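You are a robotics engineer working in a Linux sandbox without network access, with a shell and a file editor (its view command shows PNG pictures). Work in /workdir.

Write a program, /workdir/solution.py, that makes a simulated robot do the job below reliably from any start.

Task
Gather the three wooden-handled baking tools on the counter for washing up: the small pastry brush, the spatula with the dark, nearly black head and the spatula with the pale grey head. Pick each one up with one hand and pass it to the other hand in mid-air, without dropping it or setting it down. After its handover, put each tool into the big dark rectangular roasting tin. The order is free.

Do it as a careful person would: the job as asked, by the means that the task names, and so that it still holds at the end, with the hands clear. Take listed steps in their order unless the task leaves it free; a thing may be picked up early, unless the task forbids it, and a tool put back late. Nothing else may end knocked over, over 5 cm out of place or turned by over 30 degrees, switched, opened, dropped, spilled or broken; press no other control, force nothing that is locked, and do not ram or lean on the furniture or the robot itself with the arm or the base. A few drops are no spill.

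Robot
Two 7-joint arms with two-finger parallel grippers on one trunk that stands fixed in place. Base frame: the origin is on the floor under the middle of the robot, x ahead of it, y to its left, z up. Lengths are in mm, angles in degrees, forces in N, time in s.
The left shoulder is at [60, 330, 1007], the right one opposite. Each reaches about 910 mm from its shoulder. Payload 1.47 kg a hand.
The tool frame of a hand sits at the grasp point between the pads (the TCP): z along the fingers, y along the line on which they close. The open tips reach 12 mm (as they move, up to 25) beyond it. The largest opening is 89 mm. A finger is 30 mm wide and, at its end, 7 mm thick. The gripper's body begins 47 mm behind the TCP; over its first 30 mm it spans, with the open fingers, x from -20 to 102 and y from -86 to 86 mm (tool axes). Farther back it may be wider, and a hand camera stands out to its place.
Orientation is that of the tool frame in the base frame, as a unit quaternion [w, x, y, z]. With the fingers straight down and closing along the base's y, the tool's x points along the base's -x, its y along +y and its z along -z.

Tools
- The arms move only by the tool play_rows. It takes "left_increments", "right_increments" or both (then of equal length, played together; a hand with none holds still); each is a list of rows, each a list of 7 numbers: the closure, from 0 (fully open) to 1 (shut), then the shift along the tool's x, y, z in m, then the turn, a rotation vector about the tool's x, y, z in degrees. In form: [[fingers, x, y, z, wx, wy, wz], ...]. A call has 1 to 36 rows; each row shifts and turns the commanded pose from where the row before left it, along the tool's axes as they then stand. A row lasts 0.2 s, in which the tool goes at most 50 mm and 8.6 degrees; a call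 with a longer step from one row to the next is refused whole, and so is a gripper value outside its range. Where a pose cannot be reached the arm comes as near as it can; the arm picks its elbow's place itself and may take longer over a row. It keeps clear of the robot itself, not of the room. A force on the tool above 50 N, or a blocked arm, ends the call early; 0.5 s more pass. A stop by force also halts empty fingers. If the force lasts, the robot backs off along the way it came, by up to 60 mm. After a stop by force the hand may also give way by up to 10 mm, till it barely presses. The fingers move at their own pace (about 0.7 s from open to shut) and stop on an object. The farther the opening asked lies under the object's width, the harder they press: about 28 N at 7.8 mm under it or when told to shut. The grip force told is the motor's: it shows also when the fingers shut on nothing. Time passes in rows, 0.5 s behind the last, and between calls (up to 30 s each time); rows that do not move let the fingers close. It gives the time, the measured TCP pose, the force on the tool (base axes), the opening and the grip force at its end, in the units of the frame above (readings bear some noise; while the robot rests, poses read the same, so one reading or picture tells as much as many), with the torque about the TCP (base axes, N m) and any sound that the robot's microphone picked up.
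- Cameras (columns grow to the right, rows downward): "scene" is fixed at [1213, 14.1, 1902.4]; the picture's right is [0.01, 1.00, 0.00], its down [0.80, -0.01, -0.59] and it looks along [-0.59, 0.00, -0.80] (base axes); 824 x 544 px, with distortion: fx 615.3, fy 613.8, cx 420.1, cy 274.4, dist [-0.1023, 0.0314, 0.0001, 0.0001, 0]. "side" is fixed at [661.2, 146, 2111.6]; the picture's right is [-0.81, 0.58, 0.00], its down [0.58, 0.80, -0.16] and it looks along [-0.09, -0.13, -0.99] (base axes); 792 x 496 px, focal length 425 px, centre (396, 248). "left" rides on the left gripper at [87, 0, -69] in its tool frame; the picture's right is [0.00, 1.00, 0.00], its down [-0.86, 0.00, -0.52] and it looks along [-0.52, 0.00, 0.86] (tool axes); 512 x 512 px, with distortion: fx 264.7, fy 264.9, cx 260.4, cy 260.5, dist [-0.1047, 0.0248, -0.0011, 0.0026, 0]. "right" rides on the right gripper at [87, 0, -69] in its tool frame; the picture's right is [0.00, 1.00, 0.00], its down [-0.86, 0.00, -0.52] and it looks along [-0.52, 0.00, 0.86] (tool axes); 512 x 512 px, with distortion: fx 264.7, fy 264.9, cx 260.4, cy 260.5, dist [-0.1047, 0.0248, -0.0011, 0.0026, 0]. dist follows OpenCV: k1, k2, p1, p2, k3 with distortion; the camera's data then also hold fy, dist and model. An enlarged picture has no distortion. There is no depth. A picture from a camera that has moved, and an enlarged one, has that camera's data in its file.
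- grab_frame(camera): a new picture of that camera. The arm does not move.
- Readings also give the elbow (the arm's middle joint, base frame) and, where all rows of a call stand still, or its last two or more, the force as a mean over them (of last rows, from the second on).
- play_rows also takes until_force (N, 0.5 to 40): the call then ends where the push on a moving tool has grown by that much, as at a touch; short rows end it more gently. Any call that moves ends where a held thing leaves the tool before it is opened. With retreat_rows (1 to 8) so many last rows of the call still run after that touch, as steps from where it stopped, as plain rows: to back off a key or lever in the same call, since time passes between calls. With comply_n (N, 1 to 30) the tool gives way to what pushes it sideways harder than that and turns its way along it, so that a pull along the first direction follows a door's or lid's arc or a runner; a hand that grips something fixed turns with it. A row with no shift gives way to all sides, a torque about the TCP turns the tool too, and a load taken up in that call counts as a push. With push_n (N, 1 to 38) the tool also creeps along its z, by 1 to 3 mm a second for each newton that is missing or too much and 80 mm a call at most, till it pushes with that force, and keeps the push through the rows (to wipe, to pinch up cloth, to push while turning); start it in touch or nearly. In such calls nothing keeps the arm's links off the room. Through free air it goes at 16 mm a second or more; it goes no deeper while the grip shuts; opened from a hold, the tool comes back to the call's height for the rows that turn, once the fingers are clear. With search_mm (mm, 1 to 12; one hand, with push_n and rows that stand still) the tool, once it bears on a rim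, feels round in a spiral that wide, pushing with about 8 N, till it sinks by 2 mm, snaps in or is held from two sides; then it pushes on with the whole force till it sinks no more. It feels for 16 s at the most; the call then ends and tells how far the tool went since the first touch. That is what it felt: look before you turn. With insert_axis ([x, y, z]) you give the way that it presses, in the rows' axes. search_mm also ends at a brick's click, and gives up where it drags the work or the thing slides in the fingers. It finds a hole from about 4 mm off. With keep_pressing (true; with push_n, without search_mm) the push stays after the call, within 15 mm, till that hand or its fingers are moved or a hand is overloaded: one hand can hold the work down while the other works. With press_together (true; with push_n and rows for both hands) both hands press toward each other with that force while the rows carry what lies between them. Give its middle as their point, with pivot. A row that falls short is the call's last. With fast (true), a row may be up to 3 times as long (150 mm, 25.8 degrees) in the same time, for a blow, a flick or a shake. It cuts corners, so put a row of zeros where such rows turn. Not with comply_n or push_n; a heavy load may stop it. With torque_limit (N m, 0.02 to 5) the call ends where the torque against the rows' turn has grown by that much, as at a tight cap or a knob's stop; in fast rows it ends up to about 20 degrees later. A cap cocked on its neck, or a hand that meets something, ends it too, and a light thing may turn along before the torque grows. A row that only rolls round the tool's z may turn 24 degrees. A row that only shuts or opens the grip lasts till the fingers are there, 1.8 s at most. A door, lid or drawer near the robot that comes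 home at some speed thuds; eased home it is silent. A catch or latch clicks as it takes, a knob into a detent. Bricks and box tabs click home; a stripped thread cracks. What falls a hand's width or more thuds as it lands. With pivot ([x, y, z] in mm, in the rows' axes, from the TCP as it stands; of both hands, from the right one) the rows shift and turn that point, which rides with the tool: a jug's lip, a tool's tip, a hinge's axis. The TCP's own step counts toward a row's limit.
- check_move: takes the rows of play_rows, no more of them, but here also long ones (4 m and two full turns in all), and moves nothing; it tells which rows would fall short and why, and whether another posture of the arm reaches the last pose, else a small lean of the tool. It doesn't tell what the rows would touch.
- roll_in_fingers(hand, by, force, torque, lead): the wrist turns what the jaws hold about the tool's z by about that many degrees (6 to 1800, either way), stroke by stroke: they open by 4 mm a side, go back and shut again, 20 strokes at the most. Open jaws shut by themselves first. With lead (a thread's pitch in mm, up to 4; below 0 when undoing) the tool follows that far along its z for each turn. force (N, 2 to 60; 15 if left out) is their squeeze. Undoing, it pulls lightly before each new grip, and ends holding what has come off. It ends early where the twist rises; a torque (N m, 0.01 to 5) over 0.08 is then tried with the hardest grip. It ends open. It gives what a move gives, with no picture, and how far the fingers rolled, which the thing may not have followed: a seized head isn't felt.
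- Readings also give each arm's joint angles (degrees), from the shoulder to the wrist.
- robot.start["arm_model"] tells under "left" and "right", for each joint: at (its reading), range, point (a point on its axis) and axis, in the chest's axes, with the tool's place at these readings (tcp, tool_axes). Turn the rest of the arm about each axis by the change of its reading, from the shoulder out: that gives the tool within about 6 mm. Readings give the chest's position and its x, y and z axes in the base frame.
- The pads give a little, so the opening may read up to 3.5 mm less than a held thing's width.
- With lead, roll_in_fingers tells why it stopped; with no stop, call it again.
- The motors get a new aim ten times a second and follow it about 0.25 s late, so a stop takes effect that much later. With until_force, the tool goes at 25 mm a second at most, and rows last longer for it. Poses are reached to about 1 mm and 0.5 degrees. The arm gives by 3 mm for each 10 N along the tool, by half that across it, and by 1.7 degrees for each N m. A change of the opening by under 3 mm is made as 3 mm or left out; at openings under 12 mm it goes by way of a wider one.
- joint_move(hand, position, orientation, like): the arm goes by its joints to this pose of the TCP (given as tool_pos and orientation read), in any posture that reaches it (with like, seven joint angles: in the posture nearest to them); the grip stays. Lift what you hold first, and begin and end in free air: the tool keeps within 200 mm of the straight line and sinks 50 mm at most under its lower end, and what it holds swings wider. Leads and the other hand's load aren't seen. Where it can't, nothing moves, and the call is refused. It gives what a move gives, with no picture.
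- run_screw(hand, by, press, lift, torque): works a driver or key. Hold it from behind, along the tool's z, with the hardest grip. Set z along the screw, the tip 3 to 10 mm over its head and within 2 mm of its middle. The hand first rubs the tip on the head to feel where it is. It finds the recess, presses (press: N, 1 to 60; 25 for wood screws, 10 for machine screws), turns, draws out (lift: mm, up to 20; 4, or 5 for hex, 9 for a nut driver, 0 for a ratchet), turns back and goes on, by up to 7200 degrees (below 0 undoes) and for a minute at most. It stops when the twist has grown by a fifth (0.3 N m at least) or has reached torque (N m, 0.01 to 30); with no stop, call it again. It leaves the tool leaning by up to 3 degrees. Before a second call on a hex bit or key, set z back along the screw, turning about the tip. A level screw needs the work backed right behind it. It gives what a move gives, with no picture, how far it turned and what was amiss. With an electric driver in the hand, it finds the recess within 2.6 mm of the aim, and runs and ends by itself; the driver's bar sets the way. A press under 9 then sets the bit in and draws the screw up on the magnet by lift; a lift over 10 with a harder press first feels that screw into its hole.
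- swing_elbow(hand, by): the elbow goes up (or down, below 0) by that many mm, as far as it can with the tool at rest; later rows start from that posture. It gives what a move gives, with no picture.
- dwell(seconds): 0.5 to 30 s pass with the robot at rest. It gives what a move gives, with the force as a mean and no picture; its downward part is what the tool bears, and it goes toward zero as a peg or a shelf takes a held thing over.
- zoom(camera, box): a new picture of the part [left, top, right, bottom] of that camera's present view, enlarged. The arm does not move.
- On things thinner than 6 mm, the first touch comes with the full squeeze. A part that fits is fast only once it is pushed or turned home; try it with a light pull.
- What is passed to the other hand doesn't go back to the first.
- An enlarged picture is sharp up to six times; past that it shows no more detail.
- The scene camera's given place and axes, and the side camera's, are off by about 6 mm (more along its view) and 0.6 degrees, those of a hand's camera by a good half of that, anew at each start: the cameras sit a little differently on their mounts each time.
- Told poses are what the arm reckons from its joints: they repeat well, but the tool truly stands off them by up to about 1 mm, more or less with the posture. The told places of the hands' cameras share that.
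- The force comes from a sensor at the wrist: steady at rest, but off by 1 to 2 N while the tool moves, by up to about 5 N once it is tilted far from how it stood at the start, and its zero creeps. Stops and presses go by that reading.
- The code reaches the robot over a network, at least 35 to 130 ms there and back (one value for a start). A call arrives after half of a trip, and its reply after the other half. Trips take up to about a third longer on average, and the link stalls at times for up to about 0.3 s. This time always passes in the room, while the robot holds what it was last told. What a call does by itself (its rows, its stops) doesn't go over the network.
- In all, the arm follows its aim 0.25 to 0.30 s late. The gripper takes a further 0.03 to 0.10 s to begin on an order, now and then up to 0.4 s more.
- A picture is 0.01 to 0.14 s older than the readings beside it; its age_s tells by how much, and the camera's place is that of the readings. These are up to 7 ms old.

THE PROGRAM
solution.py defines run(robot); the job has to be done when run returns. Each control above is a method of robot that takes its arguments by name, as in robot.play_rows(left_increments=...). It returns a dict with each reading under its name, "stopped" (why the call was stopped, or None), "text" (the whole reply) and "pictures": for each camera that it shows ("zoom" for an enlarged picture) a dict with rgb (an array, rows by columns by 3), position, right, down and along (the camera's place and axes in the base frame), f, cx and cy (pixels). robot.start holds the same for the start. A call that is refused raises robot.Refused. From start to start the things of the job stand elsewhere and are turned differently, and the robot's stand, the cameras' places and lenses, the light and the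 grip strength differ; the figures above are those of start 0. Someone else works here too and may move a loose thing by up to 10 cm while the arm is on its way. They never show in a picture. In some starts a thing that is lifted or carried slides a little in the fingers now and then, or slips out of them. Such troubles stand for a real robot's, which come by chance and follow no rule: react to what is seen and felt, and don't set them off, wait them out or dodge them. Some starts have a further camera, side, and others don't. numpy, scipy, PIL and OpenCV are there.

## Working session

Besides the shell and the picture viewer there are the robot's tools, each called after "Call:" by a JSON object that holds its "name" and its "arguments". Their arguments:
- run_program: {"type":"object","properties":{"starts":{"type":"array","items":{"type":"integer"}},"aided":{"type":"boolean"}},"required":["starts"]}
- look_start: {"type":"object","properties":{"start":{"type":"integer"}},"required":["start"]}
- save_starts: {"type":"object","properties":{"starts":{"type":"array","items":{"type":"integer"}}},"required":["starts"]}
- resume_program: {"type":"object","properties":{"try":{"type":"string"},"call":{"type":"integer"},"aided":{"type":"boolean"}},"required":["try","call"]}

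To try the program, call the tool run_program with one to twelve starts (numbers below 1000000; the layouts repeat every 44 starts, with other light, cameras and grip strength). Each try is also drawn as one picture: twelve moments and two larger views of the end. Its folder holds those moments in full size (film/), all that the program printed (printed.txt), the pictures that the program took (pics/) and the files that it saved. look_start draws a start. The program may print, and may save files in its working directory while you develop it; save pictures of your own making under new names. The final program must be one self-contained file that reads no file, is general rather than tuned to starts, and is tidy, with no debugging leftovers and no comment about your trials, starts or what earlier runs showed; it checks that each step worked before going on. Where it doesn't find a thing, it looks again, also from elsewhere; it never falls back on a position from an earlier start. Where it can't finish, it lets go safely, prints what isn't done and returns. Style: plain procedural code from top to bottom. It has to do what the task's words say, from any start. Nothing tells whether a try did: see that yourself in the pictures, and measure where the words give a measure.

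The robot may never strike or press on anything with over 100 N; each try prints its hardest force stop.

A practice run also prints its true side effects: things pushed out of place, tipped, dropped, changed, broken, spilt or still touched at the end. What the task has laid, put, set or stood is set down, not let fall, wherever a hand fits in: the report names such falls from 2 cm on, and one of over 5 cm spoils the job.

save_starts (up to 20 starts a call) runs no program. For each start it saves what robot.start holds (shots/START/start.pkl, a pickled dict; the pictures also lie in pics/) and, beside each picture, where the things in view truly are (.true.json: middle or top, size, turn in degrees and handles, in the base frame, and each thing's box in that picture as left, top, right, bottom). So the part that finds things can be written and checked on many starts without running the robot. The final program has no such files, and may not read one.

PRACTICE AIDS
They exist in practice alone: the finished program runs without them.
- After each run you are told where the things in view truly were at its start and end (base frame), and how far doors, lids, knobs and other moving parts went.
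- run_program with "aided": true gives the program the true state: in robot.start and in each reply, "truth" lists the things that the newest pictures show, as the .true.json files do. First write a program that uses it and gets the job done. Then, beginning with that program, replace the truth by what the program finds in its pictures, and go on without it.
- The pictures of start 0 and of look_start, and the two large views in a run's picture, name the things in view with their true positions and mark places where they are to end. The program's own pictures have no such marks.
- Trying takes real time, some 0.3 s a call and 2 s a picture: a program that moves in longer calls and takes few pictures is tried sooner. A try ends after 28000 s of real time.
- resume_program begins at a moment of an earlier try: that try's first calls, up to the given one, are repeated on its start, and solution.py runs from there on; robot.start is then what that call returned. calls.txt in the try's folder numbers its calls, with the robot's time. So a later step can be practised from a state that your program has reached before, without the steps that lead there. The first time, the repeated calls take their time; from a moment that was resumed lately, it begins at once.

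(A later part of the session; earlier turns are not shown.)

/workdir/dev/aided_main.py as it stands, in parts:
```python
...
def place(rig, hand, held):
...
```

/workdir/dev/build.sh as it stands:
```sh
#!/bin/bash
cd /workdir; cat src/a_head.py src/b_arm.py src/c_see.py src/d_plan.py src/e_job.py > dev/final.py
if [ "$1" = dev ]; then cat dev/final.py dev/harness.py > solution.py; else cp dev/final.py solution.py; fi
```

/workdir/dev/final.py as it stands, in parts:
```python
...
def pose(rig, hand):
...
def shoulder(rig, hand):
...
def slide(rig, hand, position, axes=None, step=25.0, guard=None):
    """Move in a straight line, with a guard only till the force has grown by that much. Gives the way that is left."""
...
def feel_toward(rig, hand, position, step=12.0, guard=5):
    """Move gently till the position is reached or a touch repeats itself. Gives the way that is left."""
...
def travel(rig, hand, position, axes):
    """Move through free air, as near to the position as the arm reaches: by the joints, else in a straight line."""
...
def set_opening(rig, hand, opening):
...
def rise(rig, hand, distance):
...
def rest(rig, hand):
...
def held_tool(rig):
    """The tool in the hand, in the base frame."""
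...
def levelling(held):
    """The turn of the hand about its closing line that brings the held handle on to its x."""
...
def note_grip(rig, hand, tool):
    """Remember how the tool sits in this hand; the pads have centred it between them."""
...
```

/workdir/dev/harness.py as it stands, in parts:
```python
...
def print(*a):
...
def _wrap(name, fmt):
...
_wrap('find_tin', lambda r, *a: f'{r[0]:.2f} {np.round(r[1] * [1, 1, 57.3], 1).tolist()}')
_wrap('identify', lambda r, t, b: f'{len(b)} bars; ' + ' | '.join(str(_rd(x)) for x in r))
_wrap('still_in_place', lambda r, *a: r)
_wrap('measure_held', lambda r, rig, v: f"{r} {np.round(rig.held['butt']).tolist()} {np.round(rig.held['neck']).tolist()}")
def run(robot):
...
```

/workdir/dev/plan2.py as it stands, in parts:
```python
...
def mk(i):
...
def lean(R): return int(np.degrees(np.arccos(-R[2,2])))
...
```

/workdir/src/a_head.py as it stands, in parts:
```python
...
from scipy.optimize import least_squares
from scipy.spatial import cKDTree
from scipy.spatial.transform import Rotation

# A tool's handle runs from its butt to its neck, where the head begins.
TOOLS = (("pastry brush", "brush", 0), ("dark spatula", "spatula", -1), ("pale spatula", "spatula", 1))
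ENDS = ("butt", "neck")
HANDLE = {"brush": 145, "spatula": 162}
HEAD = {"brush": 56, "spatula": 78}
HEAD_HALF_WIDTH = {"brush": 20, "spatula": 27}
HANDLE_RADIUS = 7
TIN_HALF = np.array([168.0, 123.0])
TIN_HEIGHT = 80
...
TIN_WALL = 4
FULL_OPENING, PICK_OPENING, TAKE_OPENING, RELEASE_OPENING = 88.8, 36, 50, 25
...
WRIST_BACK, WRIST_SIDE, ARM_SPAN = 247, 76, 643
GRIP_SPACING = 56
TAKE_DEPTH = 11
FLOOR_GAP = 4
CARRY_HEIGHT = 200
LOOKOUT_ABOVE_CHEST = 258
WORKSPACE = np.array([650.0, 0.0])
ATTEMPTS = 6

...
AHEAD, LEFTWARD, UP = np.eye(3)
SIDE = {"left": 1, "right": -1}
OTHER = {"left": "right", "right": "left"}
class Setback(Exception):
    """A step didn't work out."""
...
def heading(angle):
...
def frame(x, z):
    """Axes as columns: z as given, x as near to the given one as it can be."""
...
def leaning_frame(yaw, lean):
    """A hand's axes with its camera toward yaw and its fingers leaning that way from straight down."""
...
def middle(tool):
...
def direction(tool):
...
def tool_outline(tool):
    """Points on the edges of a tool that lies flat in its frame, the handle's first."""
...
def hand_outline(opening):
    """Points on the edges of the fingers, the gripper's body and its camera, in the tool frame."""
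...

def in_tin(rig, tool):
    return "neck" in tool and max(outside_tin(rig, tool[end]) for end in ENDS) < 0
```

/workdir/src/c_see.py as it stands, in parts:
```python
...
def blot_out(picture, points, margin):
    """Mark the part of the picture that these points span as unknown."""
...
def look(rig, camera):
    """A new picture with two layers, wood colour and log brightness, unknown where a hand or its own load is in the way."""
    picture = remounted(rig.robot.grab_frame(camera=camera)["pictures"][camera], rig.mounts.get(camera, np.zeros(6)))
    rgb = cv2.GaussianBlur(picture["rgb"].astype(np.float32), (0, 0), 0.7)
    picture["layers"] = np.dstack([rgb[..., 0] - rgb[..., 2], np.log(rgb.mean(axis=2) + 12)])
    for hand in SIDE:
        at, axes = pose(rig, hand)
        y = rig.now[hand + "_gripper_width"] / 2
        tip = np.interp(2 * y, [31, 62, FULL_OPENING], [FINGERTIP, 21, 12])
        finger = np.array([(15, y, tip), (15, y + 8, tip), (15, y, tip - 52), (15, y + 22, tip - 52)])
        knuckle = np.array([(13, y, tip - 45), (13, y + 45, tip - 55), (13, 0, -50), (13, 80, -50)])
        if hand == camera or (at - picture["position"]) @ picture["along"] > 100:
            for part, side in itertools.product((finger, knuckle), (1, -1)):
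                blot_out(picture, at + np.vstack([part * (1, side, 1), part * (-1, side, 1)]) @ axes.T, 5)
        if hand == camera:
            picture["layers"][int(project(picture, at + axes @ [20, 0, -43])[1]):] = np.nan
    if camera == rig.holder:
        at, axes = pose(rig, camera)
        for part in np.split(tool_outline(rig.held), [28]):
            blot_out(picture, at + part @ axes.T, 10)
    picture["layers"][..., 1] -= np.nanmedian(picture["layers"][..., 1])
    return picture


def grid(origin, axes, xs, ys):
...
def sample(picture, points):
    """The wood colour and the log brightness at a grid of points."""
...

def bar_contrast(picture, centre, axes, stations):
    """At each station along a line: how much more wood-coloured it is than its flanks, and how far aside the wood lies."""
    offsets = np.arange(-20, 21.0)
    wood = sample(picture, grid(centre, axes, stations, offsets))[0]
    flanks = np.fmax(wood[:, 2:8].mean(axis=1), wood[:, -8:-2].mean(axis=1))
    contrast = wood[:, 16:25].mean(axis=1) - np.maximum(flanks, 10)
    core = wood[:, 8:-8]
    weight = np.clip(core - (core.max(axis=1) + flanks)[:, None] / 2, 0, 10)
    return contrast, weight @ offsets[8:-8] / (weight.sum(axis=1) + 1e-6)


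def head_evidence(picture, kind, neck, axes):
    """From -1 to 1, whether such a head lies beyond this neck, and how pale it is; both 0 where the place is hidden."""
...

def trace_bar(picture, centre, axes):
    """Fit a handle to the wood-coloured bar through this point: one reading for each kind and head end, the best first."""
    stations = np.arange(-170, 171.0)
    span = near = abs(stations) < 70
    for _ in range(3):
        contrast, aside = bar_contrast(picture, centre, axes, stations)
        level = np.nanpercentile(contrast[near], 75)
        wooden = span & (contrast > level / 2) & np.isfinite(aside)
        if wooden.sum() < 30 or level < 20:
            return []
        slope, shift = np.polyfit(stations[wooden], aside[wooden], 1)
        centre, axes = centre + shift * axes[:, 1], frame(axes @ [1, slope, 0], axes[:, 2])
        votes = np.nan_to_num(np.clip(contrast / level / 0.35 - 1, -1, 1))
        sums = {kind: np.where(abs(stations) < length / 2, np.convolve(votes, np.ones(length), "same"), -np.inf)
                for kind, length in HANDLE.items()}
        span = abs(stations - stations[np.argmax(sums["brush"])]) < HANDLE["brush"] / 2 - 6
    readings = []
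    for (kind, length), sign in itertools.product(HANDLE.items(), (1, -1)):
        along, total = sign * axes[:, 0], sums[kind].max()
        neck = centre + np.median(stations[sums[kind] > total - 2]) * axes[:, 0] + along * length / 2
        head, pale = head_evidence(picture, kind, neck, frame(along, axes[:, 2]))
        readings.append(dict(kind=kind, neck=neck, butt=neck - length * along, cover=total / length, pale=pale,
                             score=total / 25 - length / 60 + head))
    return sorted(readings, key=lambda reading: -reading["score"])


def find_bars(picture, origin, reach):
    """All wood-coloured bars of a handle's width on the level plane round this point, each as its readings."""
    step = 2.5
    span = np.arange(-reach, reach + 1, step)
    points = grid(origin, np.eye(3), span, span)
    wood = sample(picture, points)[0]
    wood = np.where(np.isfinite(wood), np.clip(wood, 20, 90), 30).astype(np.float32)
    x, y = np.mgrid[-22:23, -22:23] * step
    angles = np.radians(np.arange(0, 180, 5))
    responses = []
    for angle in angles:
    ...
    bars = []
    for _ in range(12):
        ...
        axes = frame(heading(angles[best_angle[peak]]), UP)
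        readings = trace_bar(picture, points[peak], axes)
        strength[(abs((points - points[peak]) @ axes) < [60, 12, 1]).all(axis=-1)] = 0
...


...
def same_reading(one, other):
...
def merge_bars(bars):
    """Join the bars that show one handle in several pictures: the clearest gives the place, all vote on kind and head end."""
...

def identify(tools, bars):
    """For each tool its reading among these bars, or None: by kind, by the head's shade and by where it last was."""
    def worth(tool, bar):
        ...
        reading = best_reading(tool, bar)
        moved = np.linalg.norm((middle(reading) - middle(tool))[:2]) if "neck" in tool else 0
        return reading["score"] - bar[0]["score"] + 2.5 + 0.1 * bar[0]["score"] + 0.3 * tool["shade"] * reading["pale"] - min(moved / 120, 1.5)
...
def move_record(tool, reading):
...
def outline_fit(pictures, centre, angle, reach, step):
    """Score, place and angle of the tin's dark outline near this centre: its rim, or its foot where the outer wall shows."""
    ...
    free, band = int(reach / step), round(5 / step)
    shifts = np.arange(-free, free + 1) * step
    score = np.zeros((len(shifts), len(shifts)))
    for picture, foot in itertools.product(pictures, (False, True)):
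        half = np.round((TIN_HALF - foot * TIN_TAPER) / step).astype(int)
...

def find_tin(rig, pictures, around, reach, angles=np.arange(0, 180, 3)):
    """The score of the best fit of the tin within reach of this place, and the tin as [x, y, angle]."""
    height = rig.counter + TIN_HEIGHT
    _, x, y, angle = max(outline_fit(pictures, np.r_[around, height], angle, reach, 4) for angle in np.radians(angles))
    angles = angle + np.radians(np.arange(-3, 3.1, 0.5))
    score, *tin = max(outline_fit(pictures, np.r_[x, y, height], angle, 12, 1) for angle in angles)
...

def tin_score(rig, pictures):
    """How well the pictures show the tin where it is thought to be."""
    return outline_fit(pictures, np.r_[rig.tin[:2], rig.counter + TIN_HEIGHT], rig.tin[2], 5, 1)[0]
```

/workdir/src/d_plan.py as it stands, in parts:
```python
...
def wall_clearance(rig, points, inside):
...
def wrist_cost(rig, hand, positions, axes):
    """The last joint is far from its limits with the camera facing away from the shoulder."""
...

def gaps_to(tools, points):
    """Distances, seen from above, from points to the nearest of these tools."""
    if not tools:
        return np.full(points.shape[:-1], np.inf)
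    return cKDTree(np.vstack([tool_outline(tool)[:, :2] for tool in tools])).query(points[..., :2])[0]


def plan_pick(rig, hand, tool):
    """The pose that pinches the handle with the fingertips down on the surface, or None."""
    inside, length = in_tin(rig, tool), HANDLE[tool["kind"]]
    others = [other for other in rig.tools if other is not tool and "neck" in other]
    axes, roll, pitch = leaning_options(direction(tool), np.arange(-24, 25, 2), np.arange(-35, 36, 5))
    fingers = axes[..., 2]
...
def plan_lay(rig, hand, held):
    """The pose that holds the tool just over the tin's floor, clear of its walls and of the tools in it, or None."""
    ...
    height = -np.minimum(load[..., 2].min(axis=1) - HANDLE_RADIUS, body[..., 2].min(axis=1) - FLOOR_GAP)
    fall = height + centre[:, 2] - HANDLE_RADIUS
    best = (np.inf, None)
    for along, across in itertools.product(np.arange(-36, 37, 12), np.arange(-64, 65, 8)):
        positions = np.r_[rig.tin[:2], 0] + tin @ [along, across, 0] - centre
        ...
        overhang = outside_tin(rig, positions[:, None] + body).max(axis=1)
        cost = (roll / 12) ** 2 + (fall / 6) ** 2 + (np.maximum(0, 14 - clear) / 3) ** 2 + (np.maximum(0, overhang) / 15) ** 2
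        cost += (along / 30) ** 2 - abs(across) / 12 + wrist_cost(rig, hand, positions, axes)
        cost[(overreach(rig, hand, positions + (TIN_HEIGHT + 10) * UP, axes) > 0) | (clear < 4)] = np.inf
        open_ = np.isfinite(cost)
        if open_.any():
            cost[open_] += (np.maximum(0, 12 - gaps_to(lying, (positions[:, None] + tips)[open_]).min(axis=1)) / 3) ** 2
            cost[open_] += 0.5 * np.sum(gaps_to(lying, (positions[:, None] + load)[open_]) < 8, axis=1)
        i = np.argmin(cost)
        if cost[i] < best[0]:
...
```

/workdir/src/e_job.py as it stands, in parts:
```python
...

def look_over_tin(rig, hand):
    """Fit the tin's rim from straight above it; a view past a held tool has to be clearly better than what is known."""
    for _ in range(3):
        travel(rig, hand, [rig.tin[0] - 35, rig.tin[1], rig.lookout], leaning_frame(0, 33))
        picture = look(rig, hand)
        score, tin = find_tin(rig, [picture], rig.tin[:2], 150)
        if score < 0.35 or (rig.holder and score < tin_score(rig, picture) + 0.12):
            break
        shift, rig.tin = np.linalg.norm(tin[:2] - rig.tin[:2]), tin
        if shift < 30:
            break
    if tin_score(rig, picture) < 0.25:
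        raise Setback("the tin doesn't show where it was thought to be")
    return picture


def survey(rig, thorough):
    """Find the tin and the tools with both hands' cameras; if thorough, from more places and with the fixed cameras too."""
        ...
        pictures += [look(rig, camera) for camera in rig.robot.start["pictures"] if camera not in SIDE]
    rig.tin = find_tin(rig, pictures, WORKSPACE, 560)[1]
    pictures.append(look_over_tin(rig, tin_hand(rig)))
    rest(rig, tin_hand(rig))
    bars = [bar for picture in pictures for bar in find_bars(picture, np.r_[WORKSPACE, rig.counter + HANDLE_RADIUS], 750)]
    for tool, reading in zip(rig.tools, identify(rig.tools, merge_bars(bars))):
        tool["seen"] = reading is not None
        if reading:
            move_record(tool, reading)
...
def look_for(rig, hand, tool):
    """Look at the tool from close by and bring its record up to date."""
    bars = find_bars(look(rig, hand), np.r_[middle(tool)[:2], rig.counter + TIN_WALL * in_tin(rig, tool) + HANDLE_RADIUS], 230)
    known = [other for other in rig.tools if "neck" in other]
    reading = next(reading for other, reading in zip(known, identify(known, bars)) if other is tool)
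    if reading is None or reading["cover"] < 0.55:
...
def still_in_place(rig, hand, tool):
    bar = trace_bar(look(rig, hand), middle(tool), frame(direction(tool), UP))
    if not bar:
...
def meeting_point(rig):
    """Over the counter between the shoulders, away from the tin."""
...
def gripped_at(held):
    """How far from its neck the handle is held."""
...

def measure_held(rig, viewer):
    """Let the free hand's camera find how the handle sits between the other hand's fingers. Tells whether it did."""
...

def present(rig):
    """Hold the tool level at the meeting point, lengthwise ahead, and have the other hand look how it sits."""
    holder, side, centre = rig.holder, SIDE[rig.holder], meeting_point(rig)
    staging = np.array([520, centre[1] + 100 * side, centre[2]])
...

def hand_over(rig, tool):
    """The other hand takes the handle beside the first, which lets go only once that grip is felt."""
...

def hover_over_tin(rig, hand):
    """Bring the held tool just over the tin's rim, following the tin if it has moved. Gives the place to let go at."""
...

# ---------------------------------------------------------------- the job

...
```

View /workdir/viz/a.png

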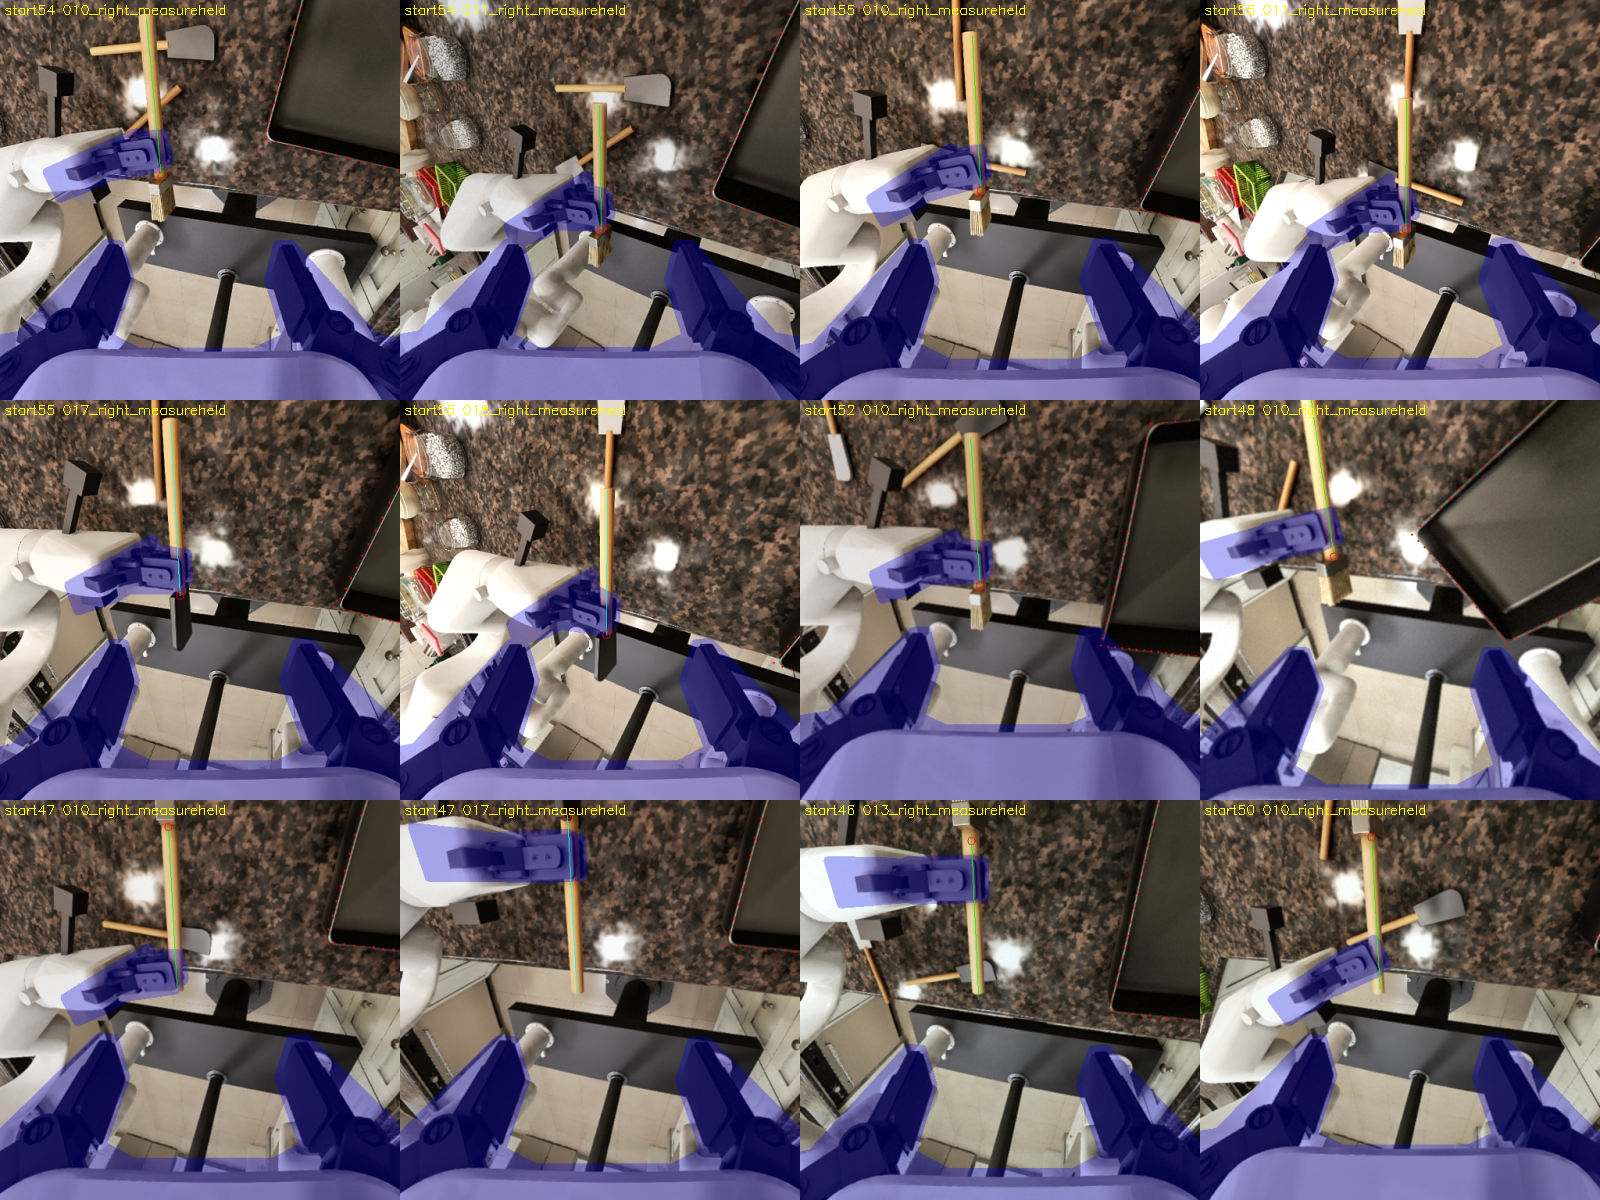

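```bash
cd /workdir && python3 - <<'EOF'
def sub(p, *pairs):
    s=open(p).read()
    for a,b in pairs:
        assert s.count(a)==1,(p,a,s.count(a))
        s=s.replace(a,b)
    open(p,'w').write(s)
sub('src/a_head.py',
 ('from scipy.spatial import cKDTree\n',''),
 ('TOOLS = (("pastry brush", "brush", 0), ("dark spatula", "spatula", -1), ("pale spatula", "spatula", 1))',
  'TOOLS = (("dark spatula", "spatula", -1), ("pale spatula", "spatula", 1), ("pastry brush", "brush", 0))'),
 ('np.array([168.0, 123.0])','np.array([168.0, 124.0])'),
 ('WORKSPACE = np.array([650.0, 0.0])\n','WORKSPACE, WORKSPACE_HALF = np.array([660.0, 0.0]), np.array([400.0, 720.0])\n'),
 ('''def in_tin(rig, tool):''','''def gaps_to(tools, points):
    """How far points lie from the nearest of these tools, seen from above; below 0 over one."""
    gaps = np.full(points.shape[:-1], np.inf)
    for tool in tools:
        local = (points - tool["neck"]) @ frame(direction(tool), UP)[:, :2]
        kind = tool["kind"]
        for length, half_width in ((-HANDLE[kind], HANDLE_RADIUS), (HEAD[kind], HEAD_HALF_WIDTH[kind])):
            gaps = np.minimum(gaps, (np.abs(local - (length / 2, 0)) - (abs(length) / 2, half_width)).max(axis=-1))
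    return gaps


def in_tin(rig, tool):'''))
s=open('src/d_plan.py').read(); i=s.index('def gaps_to'); j=s.index('def plan_pick'); open('src/d_plan.py','w').write(s[:i]+s[j:])
sub('src/d_plan.py',
 ('''        cost = (roll / 12) ** 2 + (fall / 6) ** 2 + (np.maximum(0, 14 - clear) / 3) ** 2 + (np.maximum(0, overhang) / 15) ** 2
        cost += (along / 30) ** 2 - abs(across) / 12 + wrist_cost(rig, hand, positions, axes)
''','''        cost = (roll / 12) ** 2 + (fall / 8) ** 2 + (np.maximum(0, 14 - clear) / 3) ** 2 + (np.maximum(0, overhang) / 15) ** 2
        cost += (along / 30) ** 2 - abs(across) / 4 + wrist_cost(rig, hand, positions, axes)
        cost += (np.maximum(0, 12 - gaps_to(lying, positions[:, None] + tips).min(axis=1)) / 3) ** 2
        cost += np.clip(4 - gaps_to(lying, positions[:, None] + load), 0, 12).sum(axis=1) / 10
'''),
 ('''        open_ = np.isfinite(cost)
        if open_.any():
            cost[open_] += (np.maximum(0, 12 - gaps_to(lying, (positions[:, None] + tips)[open_]).min(axis=1)) / 3) ** 2
            cost[open_] += 0.5 * np.sum(gaps_to(lying, (positions[:, None] + load)[open_]) < 8, axis=1)
''',''),
 ('np.arange(-64, 65, 8)','np.arange(-60, 61, 6)'),
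 ('np.arange(-36, 37, 12)','np.arange(-30, 31, 15)'))
sub('src/c_see.py',
 ('''    if camera == rig.holder:
''','''        if camera not in SIDE:
            joints = (at - 80 * axes[:, 2], at - WRIST_BACK * axes[:, 2], rig.now[hand + "_elbow"], shoulder(rig, hand))
            for ends in zip(joints, joints[1:]):
                blot_out(picture, np.vstack([end + np.array(list(itertools.product((-55, 55), repeat=3))) for end in ends]), 1)
    if camera == rig.holder:
'''),
 ('''def bar_contrast(picture, centre, axes, stations):
    """At each station along a line: how much more wood-coloured it is than its flanks, and how far aside the wood lies."""
    offsets = np.arange(-20, 21.0)
    wood = sample(picture, grid(centre, axes, stations, offsets))[0]
''','''def bar_contrast(pictures, centre, axes, stations):
    """At each station along a line: how much more wood-coloured than its flanks it is in all pictures, and how far aside."""
    offsets = np.arange(-20, 21.0)
    wood = np.fmin.reduce([sample(picture, grid(centre, axes, stations, offsets))[0] for picture in pictures])
'''),
 ('def trace_bar(picture, centre, axes):','def trace_bar(pictures, centre, axes):'),
 ('bar_contrast(picture, centre, axes, stations)\n        level','bar_contrast(pictures, centre, axes, stations)\n        level'),
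 ('head_evidence(picture, kind, neck, frame(along','head_evidence(pictures[0], kind, neck, frame(along'),
 ('trace_bar(picture, points[peak], axes)','trace_bar([picture], points[peak], axes)'),
 ('''    span = np.arange(-reach, reach + 1, step)
    points = grid(origin, np.eye(3), span, span)
''','''    points = grid(origin, np.eye(3), *(np.arange(-half, half + 1, step) for half in reach))
'''),
 ('def identify(tools, bars):','def identify(rig, tools, bars):'),
 ('''        moved = np.linalg''','''        if tool["done"] and not in_tin(rig, reading):
            return -np.inf
        moved = np.linalg'''),
 ('''    shifts = np.arange(-free, free + 1) * step
    score = np.zeros((len(shifts), len(shifts)))
''','''    shifts = np.arange(-free, free + 1) * step
    score = np.zeros((len(shifts), len(shifts)))
'''),
 ('''def find_tin(rig, pictures, around, reach, angles=np.arange(0, 180, 3)):
    """The score of the best fit of the tin within reach of this place, and the tin as [x, y, angle]."""
    height = rig.counter + TIN_HEIGHT
    _, x, y, angle = max(outline_fit(pictures, np.r_[around, height], angle, reach, 4) for angle in np.radians(angles))
''','''def find_tin(rig, pictures, near, reach, turn):
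    """The score of the best fit of the tin within this reach and turn (degrees) of a guess, and the tin as [x, y, angle]."""
    height = rig.counter + TIN_HEIGHT
    angles = near[2] + np.radians(np.arange(-turn, turn + 1, 3))
    _, x, y, angle = max(outline_fit(pictures, np.r_[near[:2], height], angle, reach, 4) for angle in angles)
'''),
 ('''def tin_score(rig, pictures):
    """How well the pictures show the tin where it is thought to be."""
    return outline_fit(pictures, np.r_[rig.tin[:2], rig.counter + TIN_HEIGHT], rig.tin[2], 5, 1)[0]
''','''def tin_score(rig, picture, tin):
    """How well the picture shows the tin at this place."""
    return outline_fit([picture], np.r_[tin[:2], rig.counter + TIN_HEIGHT], tin[2], 5, 1)[0]
'''))
s=open('src/e_job.py').read(); i=s.index('def look_over_tin'); j=s.index('def survey')
s=s[:i]+'''def look_over_tin(rig, hand):
    """Fit the tin from above it, or from beside that place; a view past a held tool has to beat what is known clearly."""
    for aside in (0, 170, 0):
        travel(rig, hand, [rig.tin[0] - 35, rig.tin[1] - aside * SIDE[hand], rig.lookout], leaning_frame(0, 33))
        picture = look(rig, hand)
        score, tin = find_tin(rig, [picture], rig.tin, 150, 30 if rig.holder else 90)
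        if rig.holder and tin_score(rig, picture, rig.tin) > max(score - 0.12, 0.45):
            return picture
        if score > 0.45:
            shift, rig.tin = np.linalg.norm(tin[:2] - rig.tin[:2]), tin
            if shift < 30:
                return picture
    raise Setback("the tin doesn't show where it was thought to be")


'''+s[j:]
i=s.index('def measure_held'); j=s.index('def hand_over')
s=s[:i]+'''def measure_held(rig):
    """Let the free hand's camera find, from two sides, how the handle sits between the other hand's fingers."""
    viewer, axes, tool = OTHER[rig.holder], pose(rig, rig.holder)[1], held_tool(rig)
    set_opening(rig, viewer, FULL_OPENING)
    pictures = []
    for slant in (0.2, 0.6):
        view = frame(AHEAD, [0.45, slant * SIDE[rig.holder], -0.9])
        travel(rig, viewer, middle(tool) - 135 * view[:, 2], view)
        pictures.append(look(rig, viewer))
    grip = tool["neck"] - direction(tool) * gripped_at(rig.held)
    slants = Rotation.from_rotvec(np.arange(-45, 46, 2.5)[:, None] * axes[:, 1], degrees=True).apply(direction(tool))
    lines = [(grip + depth * axes[:, 2], frame(slant, axes[:, 1])) for slant in slants for depth in (-12, -6, 0, 6)]
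    line = max(lines, key=lambda line: np.nansum(np.clip(bar_contrast(pictures, *line, np.arange(-150, 151, 2.0))[0], 0, 50)))
    reading = next((reading for reading in trace_bar(pictures, *line) if same_reading(reading, tool)), None)
    if reading is None or reading["cover"] < 0.35 or np.linalg.norm(np.cross(reading["neck"] - grip, direction(reading))) > 18:
        print(f"The {tool['name']} doesn't show clearly in the hand; going by how it was gripped.")
    else:
        move_record(tool, reading)
        note_grip(rig, rig.holder, tool)


def present(rig):
    """Hold the tool level at the meeting point, lengthwise ahead, the fingers pointing at the other hand."""
    holder, side, centre = rig.holder, SIDE[rig.holder], meeting_point(rig)
    staging = np.array([520, centre[1] + 100 * side, centre[2]])
    if abs(pose(rig, holder)[1][2, 2]) > 0.5:
        travel(rig, holder, staging, pose(rig, holder)[1])
        travel(rig, holder, staging, frame(AHEAD, -UP) @ levelling(rig.held))
    axes = frame(AHEAD, -side * LEFTWARD) @ levelling(rig.held)
    travel(rig, holder, centre - axes @ middle(rig.held), axes)


'''+s[j:]
i=s.index('def hover_over_tin'); j=s.index('# ---------------------------------------------------------------- the job')
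s=s[:i]+'''def tin_has_moved(rig, before):
    """Whether the scene camera now shows the tin clearly better somewhere else than at its earlier fit."""
    picture = look(rig, "scene")
    return find_tin(rig, [picture], before, 110, 15)[0] > tin_score(rig, picture, before) + 0.15


def lower_into_tin(rig, hand):
    """Bring the held tool down to the tin's floor, starting anew if the tin has moved meanwhile."""
    for last_try in (False, True):
        look_over_tin(rig, hand)
        plan = plan_lay(rig, hand, rig.held)
        if plan is None:
            raise Setback(f"the {hand} hand can't reach into the tin")
        position, axes = plan
        above = position + (TIN_HEIGHT + 10) * UP
        travel(rig, hand, [rig.tin[0] - 30, rig.tin[1] - 70 * SIDE[hand], rig.counter + 270], axes)
        before = find_tin(rig, [look(rig, "scene")], rig.tin, 130, 6)[1]
        travel(rig, hand, above + 60 * UP, axes)
        slide(rig, hand, above, axes)
        if last_try or not tin_has_moved(rig, before):
            feel_toward(rig, hand, position + 12 * UP)
            if feel_toward(rig, hand, position, step=2) < 14 and (last_try or not tin_has_moved(rig, before)):
                return
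            slide(rig, hand, above)
        rise(rig, hand, 130)
    raise Setback(f"the {rig.held['name']} doesn't go down into the tin")


def lay_in_tin(rig, tool):
    hand = rig.holder
    at, axes = pose(rig, hand)
    if abs(axes[2, 2]) < 0.5:
        at, axes = [min(at[0], 560), at[1] + 70 * SIDE[hand]], frame(AHEAD, -UP)
    travel(rig, hand, [at[0], at[1], rig.counter + CARRY_HEIGHT + 10], axes)
    lower_into_tin(rig, hand)
    move_record(tool, held_tool(rig))
    rig.holder = None
    set_opening(rig, hand, RELEASE_OPENING)
    rise(rig, hand, TIN_HEIGHT + 10)
    rise(rig, hand, 90)
    set_opening(rig, hand, FULL_OPENING)
    picture = look_over_tin(rig, hand)
    rest(rig, hand)
    bars = find_bars(picture, np.r_[rig.tin[:2], rig.counter + TIN_WALL + HANDLE_RADIUS], (260, 260))
    laid = [tool] + [other for other in rig.tools if other["done"]]
    readings = identify(rig, laid, [bar for bar in bars if in_tin(rig, bar[0])])
    for other, reading in zip(laid, readings):
        move_record(other, reading or other)
    if readings[0] is None:
        raise Setback(f"the {tool['name']} doesn't show in the tin")
    tool["done"] = True


'''+s[j:]
open('src/e_job.py','w').write(s)
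sub('src/e_job.py',
 ('find_tin(rig, pictures, WORKSPACE, 560)','find_tin(rig, pictures, np.r_[WORKSPACE, 0], 560, 90)'),
 ('''    bars = [bar for picture in pictures for bar in find_bars(picture, np.r_[WORKSPACE, rig.counter + HANDLE_RADIUS], 750)]
    for tool, reading in zip(rig.tools, identify(rig.tools, merge_bars(bars))):
        tool["seen"] = reading is not None
''','''    origin = np.r_[WORKSPACE, rig.counter + HANDLE_RADIUS]
    bars = merge_bars([bar for picture in pictures for bar in find_bars(picture, origin, WORKSPACE_HALF)])
    for tool, reading in zip(rig.tools, identify(rig, rig.tools, bars)):
        tool["seen"] = tool["done"] or reading is not None
'''),
 ('HANDLE_RADIUS], 230)','HANDLE_RADIUS], (230, 230))'),
 ('identify(known, bars)','identify(rig, known, bars)'),
 ('trace_bar(look(rig, hand), middle','trace_bar([look(rig, hand)], middle'),
 ('''    present(rig)
''','''    present(rig)
    measure_held(rig)
'''))
sub('dev/harness.py',
 ("lambda r, t, b: f'{len(b)}","lambda r, rig, t, b: f'{len(b)}"),
 ("lambda r, rig, v: f\"{r} ","lambda r, rig: f\"{r} "),
 ("_wrap('still_in_place'","_wrap('tin_has_moved', lambda r, *a: r)\n_wrap('still_in_place'"))
EOF
dev/build.sh dev; cat > dev/plan3.py <<'EOF'
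from plan2 import *
for i in range(0,32):
    rig=mk(i); out=[]; t0=time.time()
    T=frame(heading(rig.tin[2]),UP)
    for tool in rig.tools[1:]+rig.tools[:1]:
        p=plan_pick(rig,'left',tool); L=HANDLE[tool['kind']]
        sg=(tool['neck']-p[0])@direction(tool); sr=sg+56 if sg<L/2 else sg-56
        sign=np.sign(direction(tool)@p[1][:,0])
        held=dict(tool,neck=np.array([sign*sr,0,11.]),butt=np.array([sign*(sr-L),0,11.]))
        q=plan_lay(rig,'right',held)
        if q is None: out.append('NONE'); continue
        lying=[t for t in rig.tools if t['done']]
        tool.update({k:q[0]+q[1]@held[k] for k in ENDS},done=True)
        c=middle(tool)+direction(tool)*HEAD[tool['kind']]/2
        hand=q[0]+hand_outline(25)@q[1].T
        out.append(f"{np.round((c-np.r_[rig.tin[:2],926])@T).astype(int).tolist()} lean {lean(q[1])} gap {min(99,gaps_to(lying,tool_outline(tool)).min()):.0f} cl {wall_clearance(rig,hand,True):.0f}")
    print(i,' | '.join(out),round(time.time()-t0,1))
EOF
cd dev && python3 plan3.py
```

```text
0 [0, 60, 13] lean 12 gap 99 cl 14 | [0, -60, 13] lean 12 gap 67 cl 14 | [-30, 18, 9] lean 3 gap 8 cl 39 3.0
1 [0, 60, 13] lean 12 gap 99 cl 14 | [0, -60, 13] lean 12 gap 85 cl 14 | [-30, -18, 9] lean 3 gap 8 cl 39 2.9
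2 [0, -60, 13] lean 12 gap 99 cl 14 | [0, 60, 13] lean 12 gap 67 cl 14 | [-15, -12, 9] lean 3 gap 2 cl 45 2.9
3 [0, 60, 13] lean 12 gap 99 cl 14 | [0, -60, 14] lean 12 gap 66 cl 13 | [15, 12, 10] lean 3 gap 2 cl 44 2.9
4 [0, 60, 13] lean 12 gap 99 cl 14 | [0, -60, 13] lean 12 gap 67 cl 14 | [-30, -18, 10] lean 3 gap 8 cl 38 2.9
5 [0, -60, 13] lean 12 gap 99 cl 14 | [0, 60, 12] lean 12 gap 67 cl 14 | [-30, -18, 9] lean 3 gap 8 cl 38 2.9
6 [0, -60, 13] lean 12 gap 99 cl 14 | [0, 60, 12] lean 12 gap 67 cl 14 | [15, -12, 11] lean 6 gap 2 cl 44 2.8
7 [0, -60, 13] lean 12 gap 99 cl 14 | [0, 60, 13] lean 12 gap 67 cl 14 | [-15, -12, 9] lean 3 gap 2 cl 24 2.8
8 [0, 60, 13] lean 12 gap 99 cl 14 | [0, -60, 13] lean 12 gap 85 cl 14 | [30, 18, 9] lean 3 gap 8 cl 38 2.8
9 [30, 60, 25] lean 12 gap 99 cl 11 | [30, -60, 28] lean 14 gap 67 cl 20 | [30, 6, 17] lean 9 gap 7 cl 46 2.9
10 [0, -60, 12] lean 12 gap 99 cl 14 | [0, 60, 13] lean 12 gap 85 cl 14 | [30, -18, 9] lean 3 gap 8 cl 38 2.8
11 [0, 60, 13] lean 12 gap 99 cl 14 | [0, -60, 12] lean 12 gap 85 cl 14 | [30, -18, 9] lean 3 gap 8 cl 39 2.9
12 [0, 60, 13] lean 12 gap 99 cl 14 | [0, -60, 13] lean 12 gap 67 cl 14 | [15, 12, 9] lean 3 gap 2 cl 24 2.9
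13 [0, -60, 13] lean 12 gap 99 cl 14 | [0, 60, 13] lean 12 gap 85 cl 14 | [30, -18, 9] lean 3 gap 8 cl 38 2.9
14 [0, -60, 13] lean 12 gap 99 cl 14 | [0, 60, 13] lean 12 gap 67 cl 14 | [30, -18, 9] lean 3 gap 8 cl 38 2.9
15 [0, -60, 13] lean 12 gap 99 cl 14 | [0, 60, 13] lean 12 gap 85 cl 14 | [15, -12, 8] lean 3 gap 2 cl 44 2.9
16 [0, -60, 13] lean 12 gap 99 cl 14 | [0, 60, 13] lean 12 gap 67 cl 14 | [-15, -12, 8] lean 3 gap 2 cl 42 2.9
17 [0, 60, 13] lean 12 gap 99 cl 14 | [0, -60, 12] lean 12 gap 67 cl 14 | [15, 12, 9] lean 3 gap 2 cl 44 2.9
18 [0, 48, 10] lean 4 gap 99 cl 13 | [0, -60, 14] lean 16 gap 73 cl 18 | [-30, -18, 12] lean 8 gap 9 cl 47 3.0
19 [0, 60, 13] lean 12 gap 99 cl 14 | [0, -60, 13] lean 12 gap 67 cl 14 | [30, 18, 9] lean 3 gap 8 cl 38 3.0
20 [0, 60, 13] lean 12 gap 99 cl 14 | [0, -60, 13] lean 12 gap 85 cl 14 | [0, -18, 10] lean 0 gap 8 cl 38 3.0
21 [0, -60, 13] lean 12 gap 99 cl 14 | [0, 60, 13] lean 12 gap 67 cl 14 | [-30, -18, 10] lean 3 gap 8 cl 38 3.0
22 [0, 60, 13] lean 12 gap 99 cl 14 | [0, -60, 13] lean 12 gap 67 cl 14 | [30, 18, 9] lean 3 gap 8 cl 39 3.0
23 [0, 60, 12] lean 12 gap 99 cl 14 | [0, -60, 13] lean 12 gap 85 cl 14 | [30, 18, 10] lean 3 gap 8 cl 38 3.0
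24 [0, -60, 13] lean 12 gap 99 cl 14 | [0, 60, 13] lean 12 gap 67 cl 14 | [-30, -18, 9] lean 3 gap 8 cl 39 3.0
25 [0, -60, 13] lean 12 gap 99 cl 14 | [0, 60, 13] lean 12 gap 85 cl 14 | [-30, -18, 9] lean 3 gap 8 cl 38 2.9
26 [0, -60, 13] lean 12 gap 99 cl 14 | [0, 60, 13] lean 12 gap 67 cl 14 | [-30, -18, 9] lean 3 gap 8 cl 38 2.8
27 [0, 60, 13] lean 12 gap 99 cl 14 | [0, -60, 13] lean 12 gap 67 cl 14 | [0, -6, 8] lean 3 gap 7 cl 47 2.9
28 [0, -60, 12] lean 12 gap 99 cl 14 | [0, 60, 13] lean 12 gap 67 cl 14 | [30, -18, 9] lean 3 gap 8 cl 38 2.8
29 [0, -60, 13] lean 12 gap 99 cl 14 | [0, 60, 13] lean 12 gap 67 cl 14 | [-30, -18, 9] lean 3 gap 8 cl 39 2.8
30 [0, 60, 13] lean 12 gap 99 cl 14 | [0, -60, 13] lean 12 gap 67 cl 14 | [0, 18, 10] lean 0 gap 8 cl 38 2.8
31 [0, -60, 13] lean 12 gap 99 cl 14 | [0, 60, 13] lean 12 gap 85 cl 14 | [15, 12, 8] lean 3 gap 2 cl 36 2.9
```

```bash
cd /workdir && python3 - <<'EOF'
p='src/d_plan.py'; s=open(p).read()
a=s.index('        cost = (roll / 12) ** 2 + (fall / 8)'); b=s.index('        cost += (np.maximum(0, 12 - gaps_to(lying')
s=s[:a]+'''        cost = (roll / 12) ** 2 + (fall / 10) ** 4 + (np.maximum(0, 14 - clear) / 3) ** 2 + (np.maximum(0, overhang) / 15) ** 2
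        cost += (along / 30) ** 2 + ((abs(across) - lane) / 12) ** 2 + wrist_cost(rig, hand, positions, axes)
'''+s[b:]
s=s.replace('''    fall = height + centre[:, 2] - HANDLE_RADIUS
''','''    fall = height + centre[:, 2] - HANDLE_RADIUS
    lane = SIDE_LANE if len(lying) < 2 else 0
''')
open(p,'w').write(s)
p='src/a_head.py'; s=open(p).read()
s=s.replace("FLOOR_GAP = 4\n","FLOOR_GAP = 4\nSIDE_LANE = 66\n").replace("TAKE_DEPTH = 11","TAKE_DEPTH = 12")
open(p,'w').write(s)
EOF
dev/build.sh dev; cd dev; sed -i 's/,0,11\.\]/,0,12.]/g' plan3.py; python3 plan3.py | awk 'NR<=20'
```

```text
0 [0, 60, 12] lean 12 gap 99 cl 14 | [0, -60, 12] lean 12 gap 67 cl 14 | [0, 0, 8] lean 3 gap 26 cl 31 2.9
1 [0, 60, 12] lean 12 gap 99 cl 14 | [0, -60, 12] lean 12 gap 85 cl 14 | [0, 0, 8] lean 3 gap 13 cl 56 2.8
2 [0, -60, 12] lean 12 gap 99 cl 14 | [0, 60, 12] lean 12 gap 67 cl 14 | [0, 0, 8] lean 3 gap 13 cl 56 2.9
3 [0, 60, 12] lean 12 gap 99 cl 14 | [0, -48, 11] lean 3 gap 54 cl 13 | [0, 6, 9] lean 3 gap 7 cl 50 2.9
4 [0, 60, 12] lean 12 gap 99 cl 14 | [0, -60, 12] lean 12 gap 67 cl 14 | [0, 0, 9] lean 3 gap 13 cl 35 3.1
5 [0, -60, 12] lean 12 gap 99 cl 14 | [0, 48, 9] lean 4 gap 55 cl 13 | [-30, 0, 8] lean 3 gap 14 cl 50 2.8
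6 [0, -60, 12] lean 12 gap 99 cl 14 | [0, 48, 8] lean 4 gap 55 cl 13 | [0, -6, 10] lean 0 gap 7 cl 50 2.9
7 [0, -60, 12] lean 12 gap 99 cl 14 | [0, 60, 12] lean 12 gap 67 cl 14 | [0, 0, 8] lean 3 gap 13 cl 31 3.1
8 [0, 60, 12] lean 12 gap 99 cl 14 | [0, -60, 12] lean 12 gap 85 cl 14 | [0, 0, 8] lean 3 gap 13 cl 29 3.1
9 [30, 60, 25] lean 12 gap 99 cl 11 | [30, -24, 25] lean 12 gap 30 cl 32 | [30, 18, 17] lean 9 gap -6 cl 34 3.0
10 [0, -48, 9] lean 4 gap 99 cl 13 | [0, 60, 12] lean 12 gap 73 cl 14 | [30, 0, 8] lean 3 gap 14 cl 55 3.0
11 [0, 60, 12] lean 12 gap 99 cl 14 | [0, -48, 9] lean 4 gap 73 cl 13 | [30, 0, 8] lean 3 gap 14 cl 56 3.1
12 [0, 60, 12] lean 12 gap 99 cl 14 | [0, -60, 12] lean 12 gap 67 cl 14 | [0, 0, 8] lean 3 gap 13 cl 29 3.1
13 [0, -60, 12] lean 12 gap 99 cl 14 | [0, 60, 12] lean 12 gap 85 cl 14 | [0, 0, 8] lean 3 gap 13 cl 56 3.1
14 [0, -60, 12] lean 12 gap 99 cl 14 | [0, 60, 12] lean 12 gap 67 cl 14 | [0, 0, 8] lean 3 gap 26 cl 35 3.0
15 [0, -60, 12] lean 12 gap 99 cl 14 | [0, 60, 12] lean 12 gap 85 cl 14 | [0, -6, 7] lean 3 gap 7 cl 50 3.1
16 [0, -60, 12] lean 12 gap 99 cl 14 | [0, 60, 12] lean 12 gap 67 cl 14 | [0, 0, 7] lean 3 gap 13 cl 56 3.0
17 [0, 60, 12] lean 12 gap 99 cl 14 | [0, -48, 9] lean 4 gap 55 cl 13 | [0, 6, 8] lean 3 gap 7 cl 50 3.1
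18 [0, 48, 9] lean 4 gap 99 cl 13 | [0, -48, 12] lean 12 gap 61 cl 22 | [30, 6, 9] lean 4 gap 8 cl 47 3.0
19 [0, 48, 9] lean 4 gap 99 cl 13 | [0, -60, 12] lean 12 gap 73 cl 14 | [-30, 0, 8] lean 3 gap 14 cl 56 2.9
```

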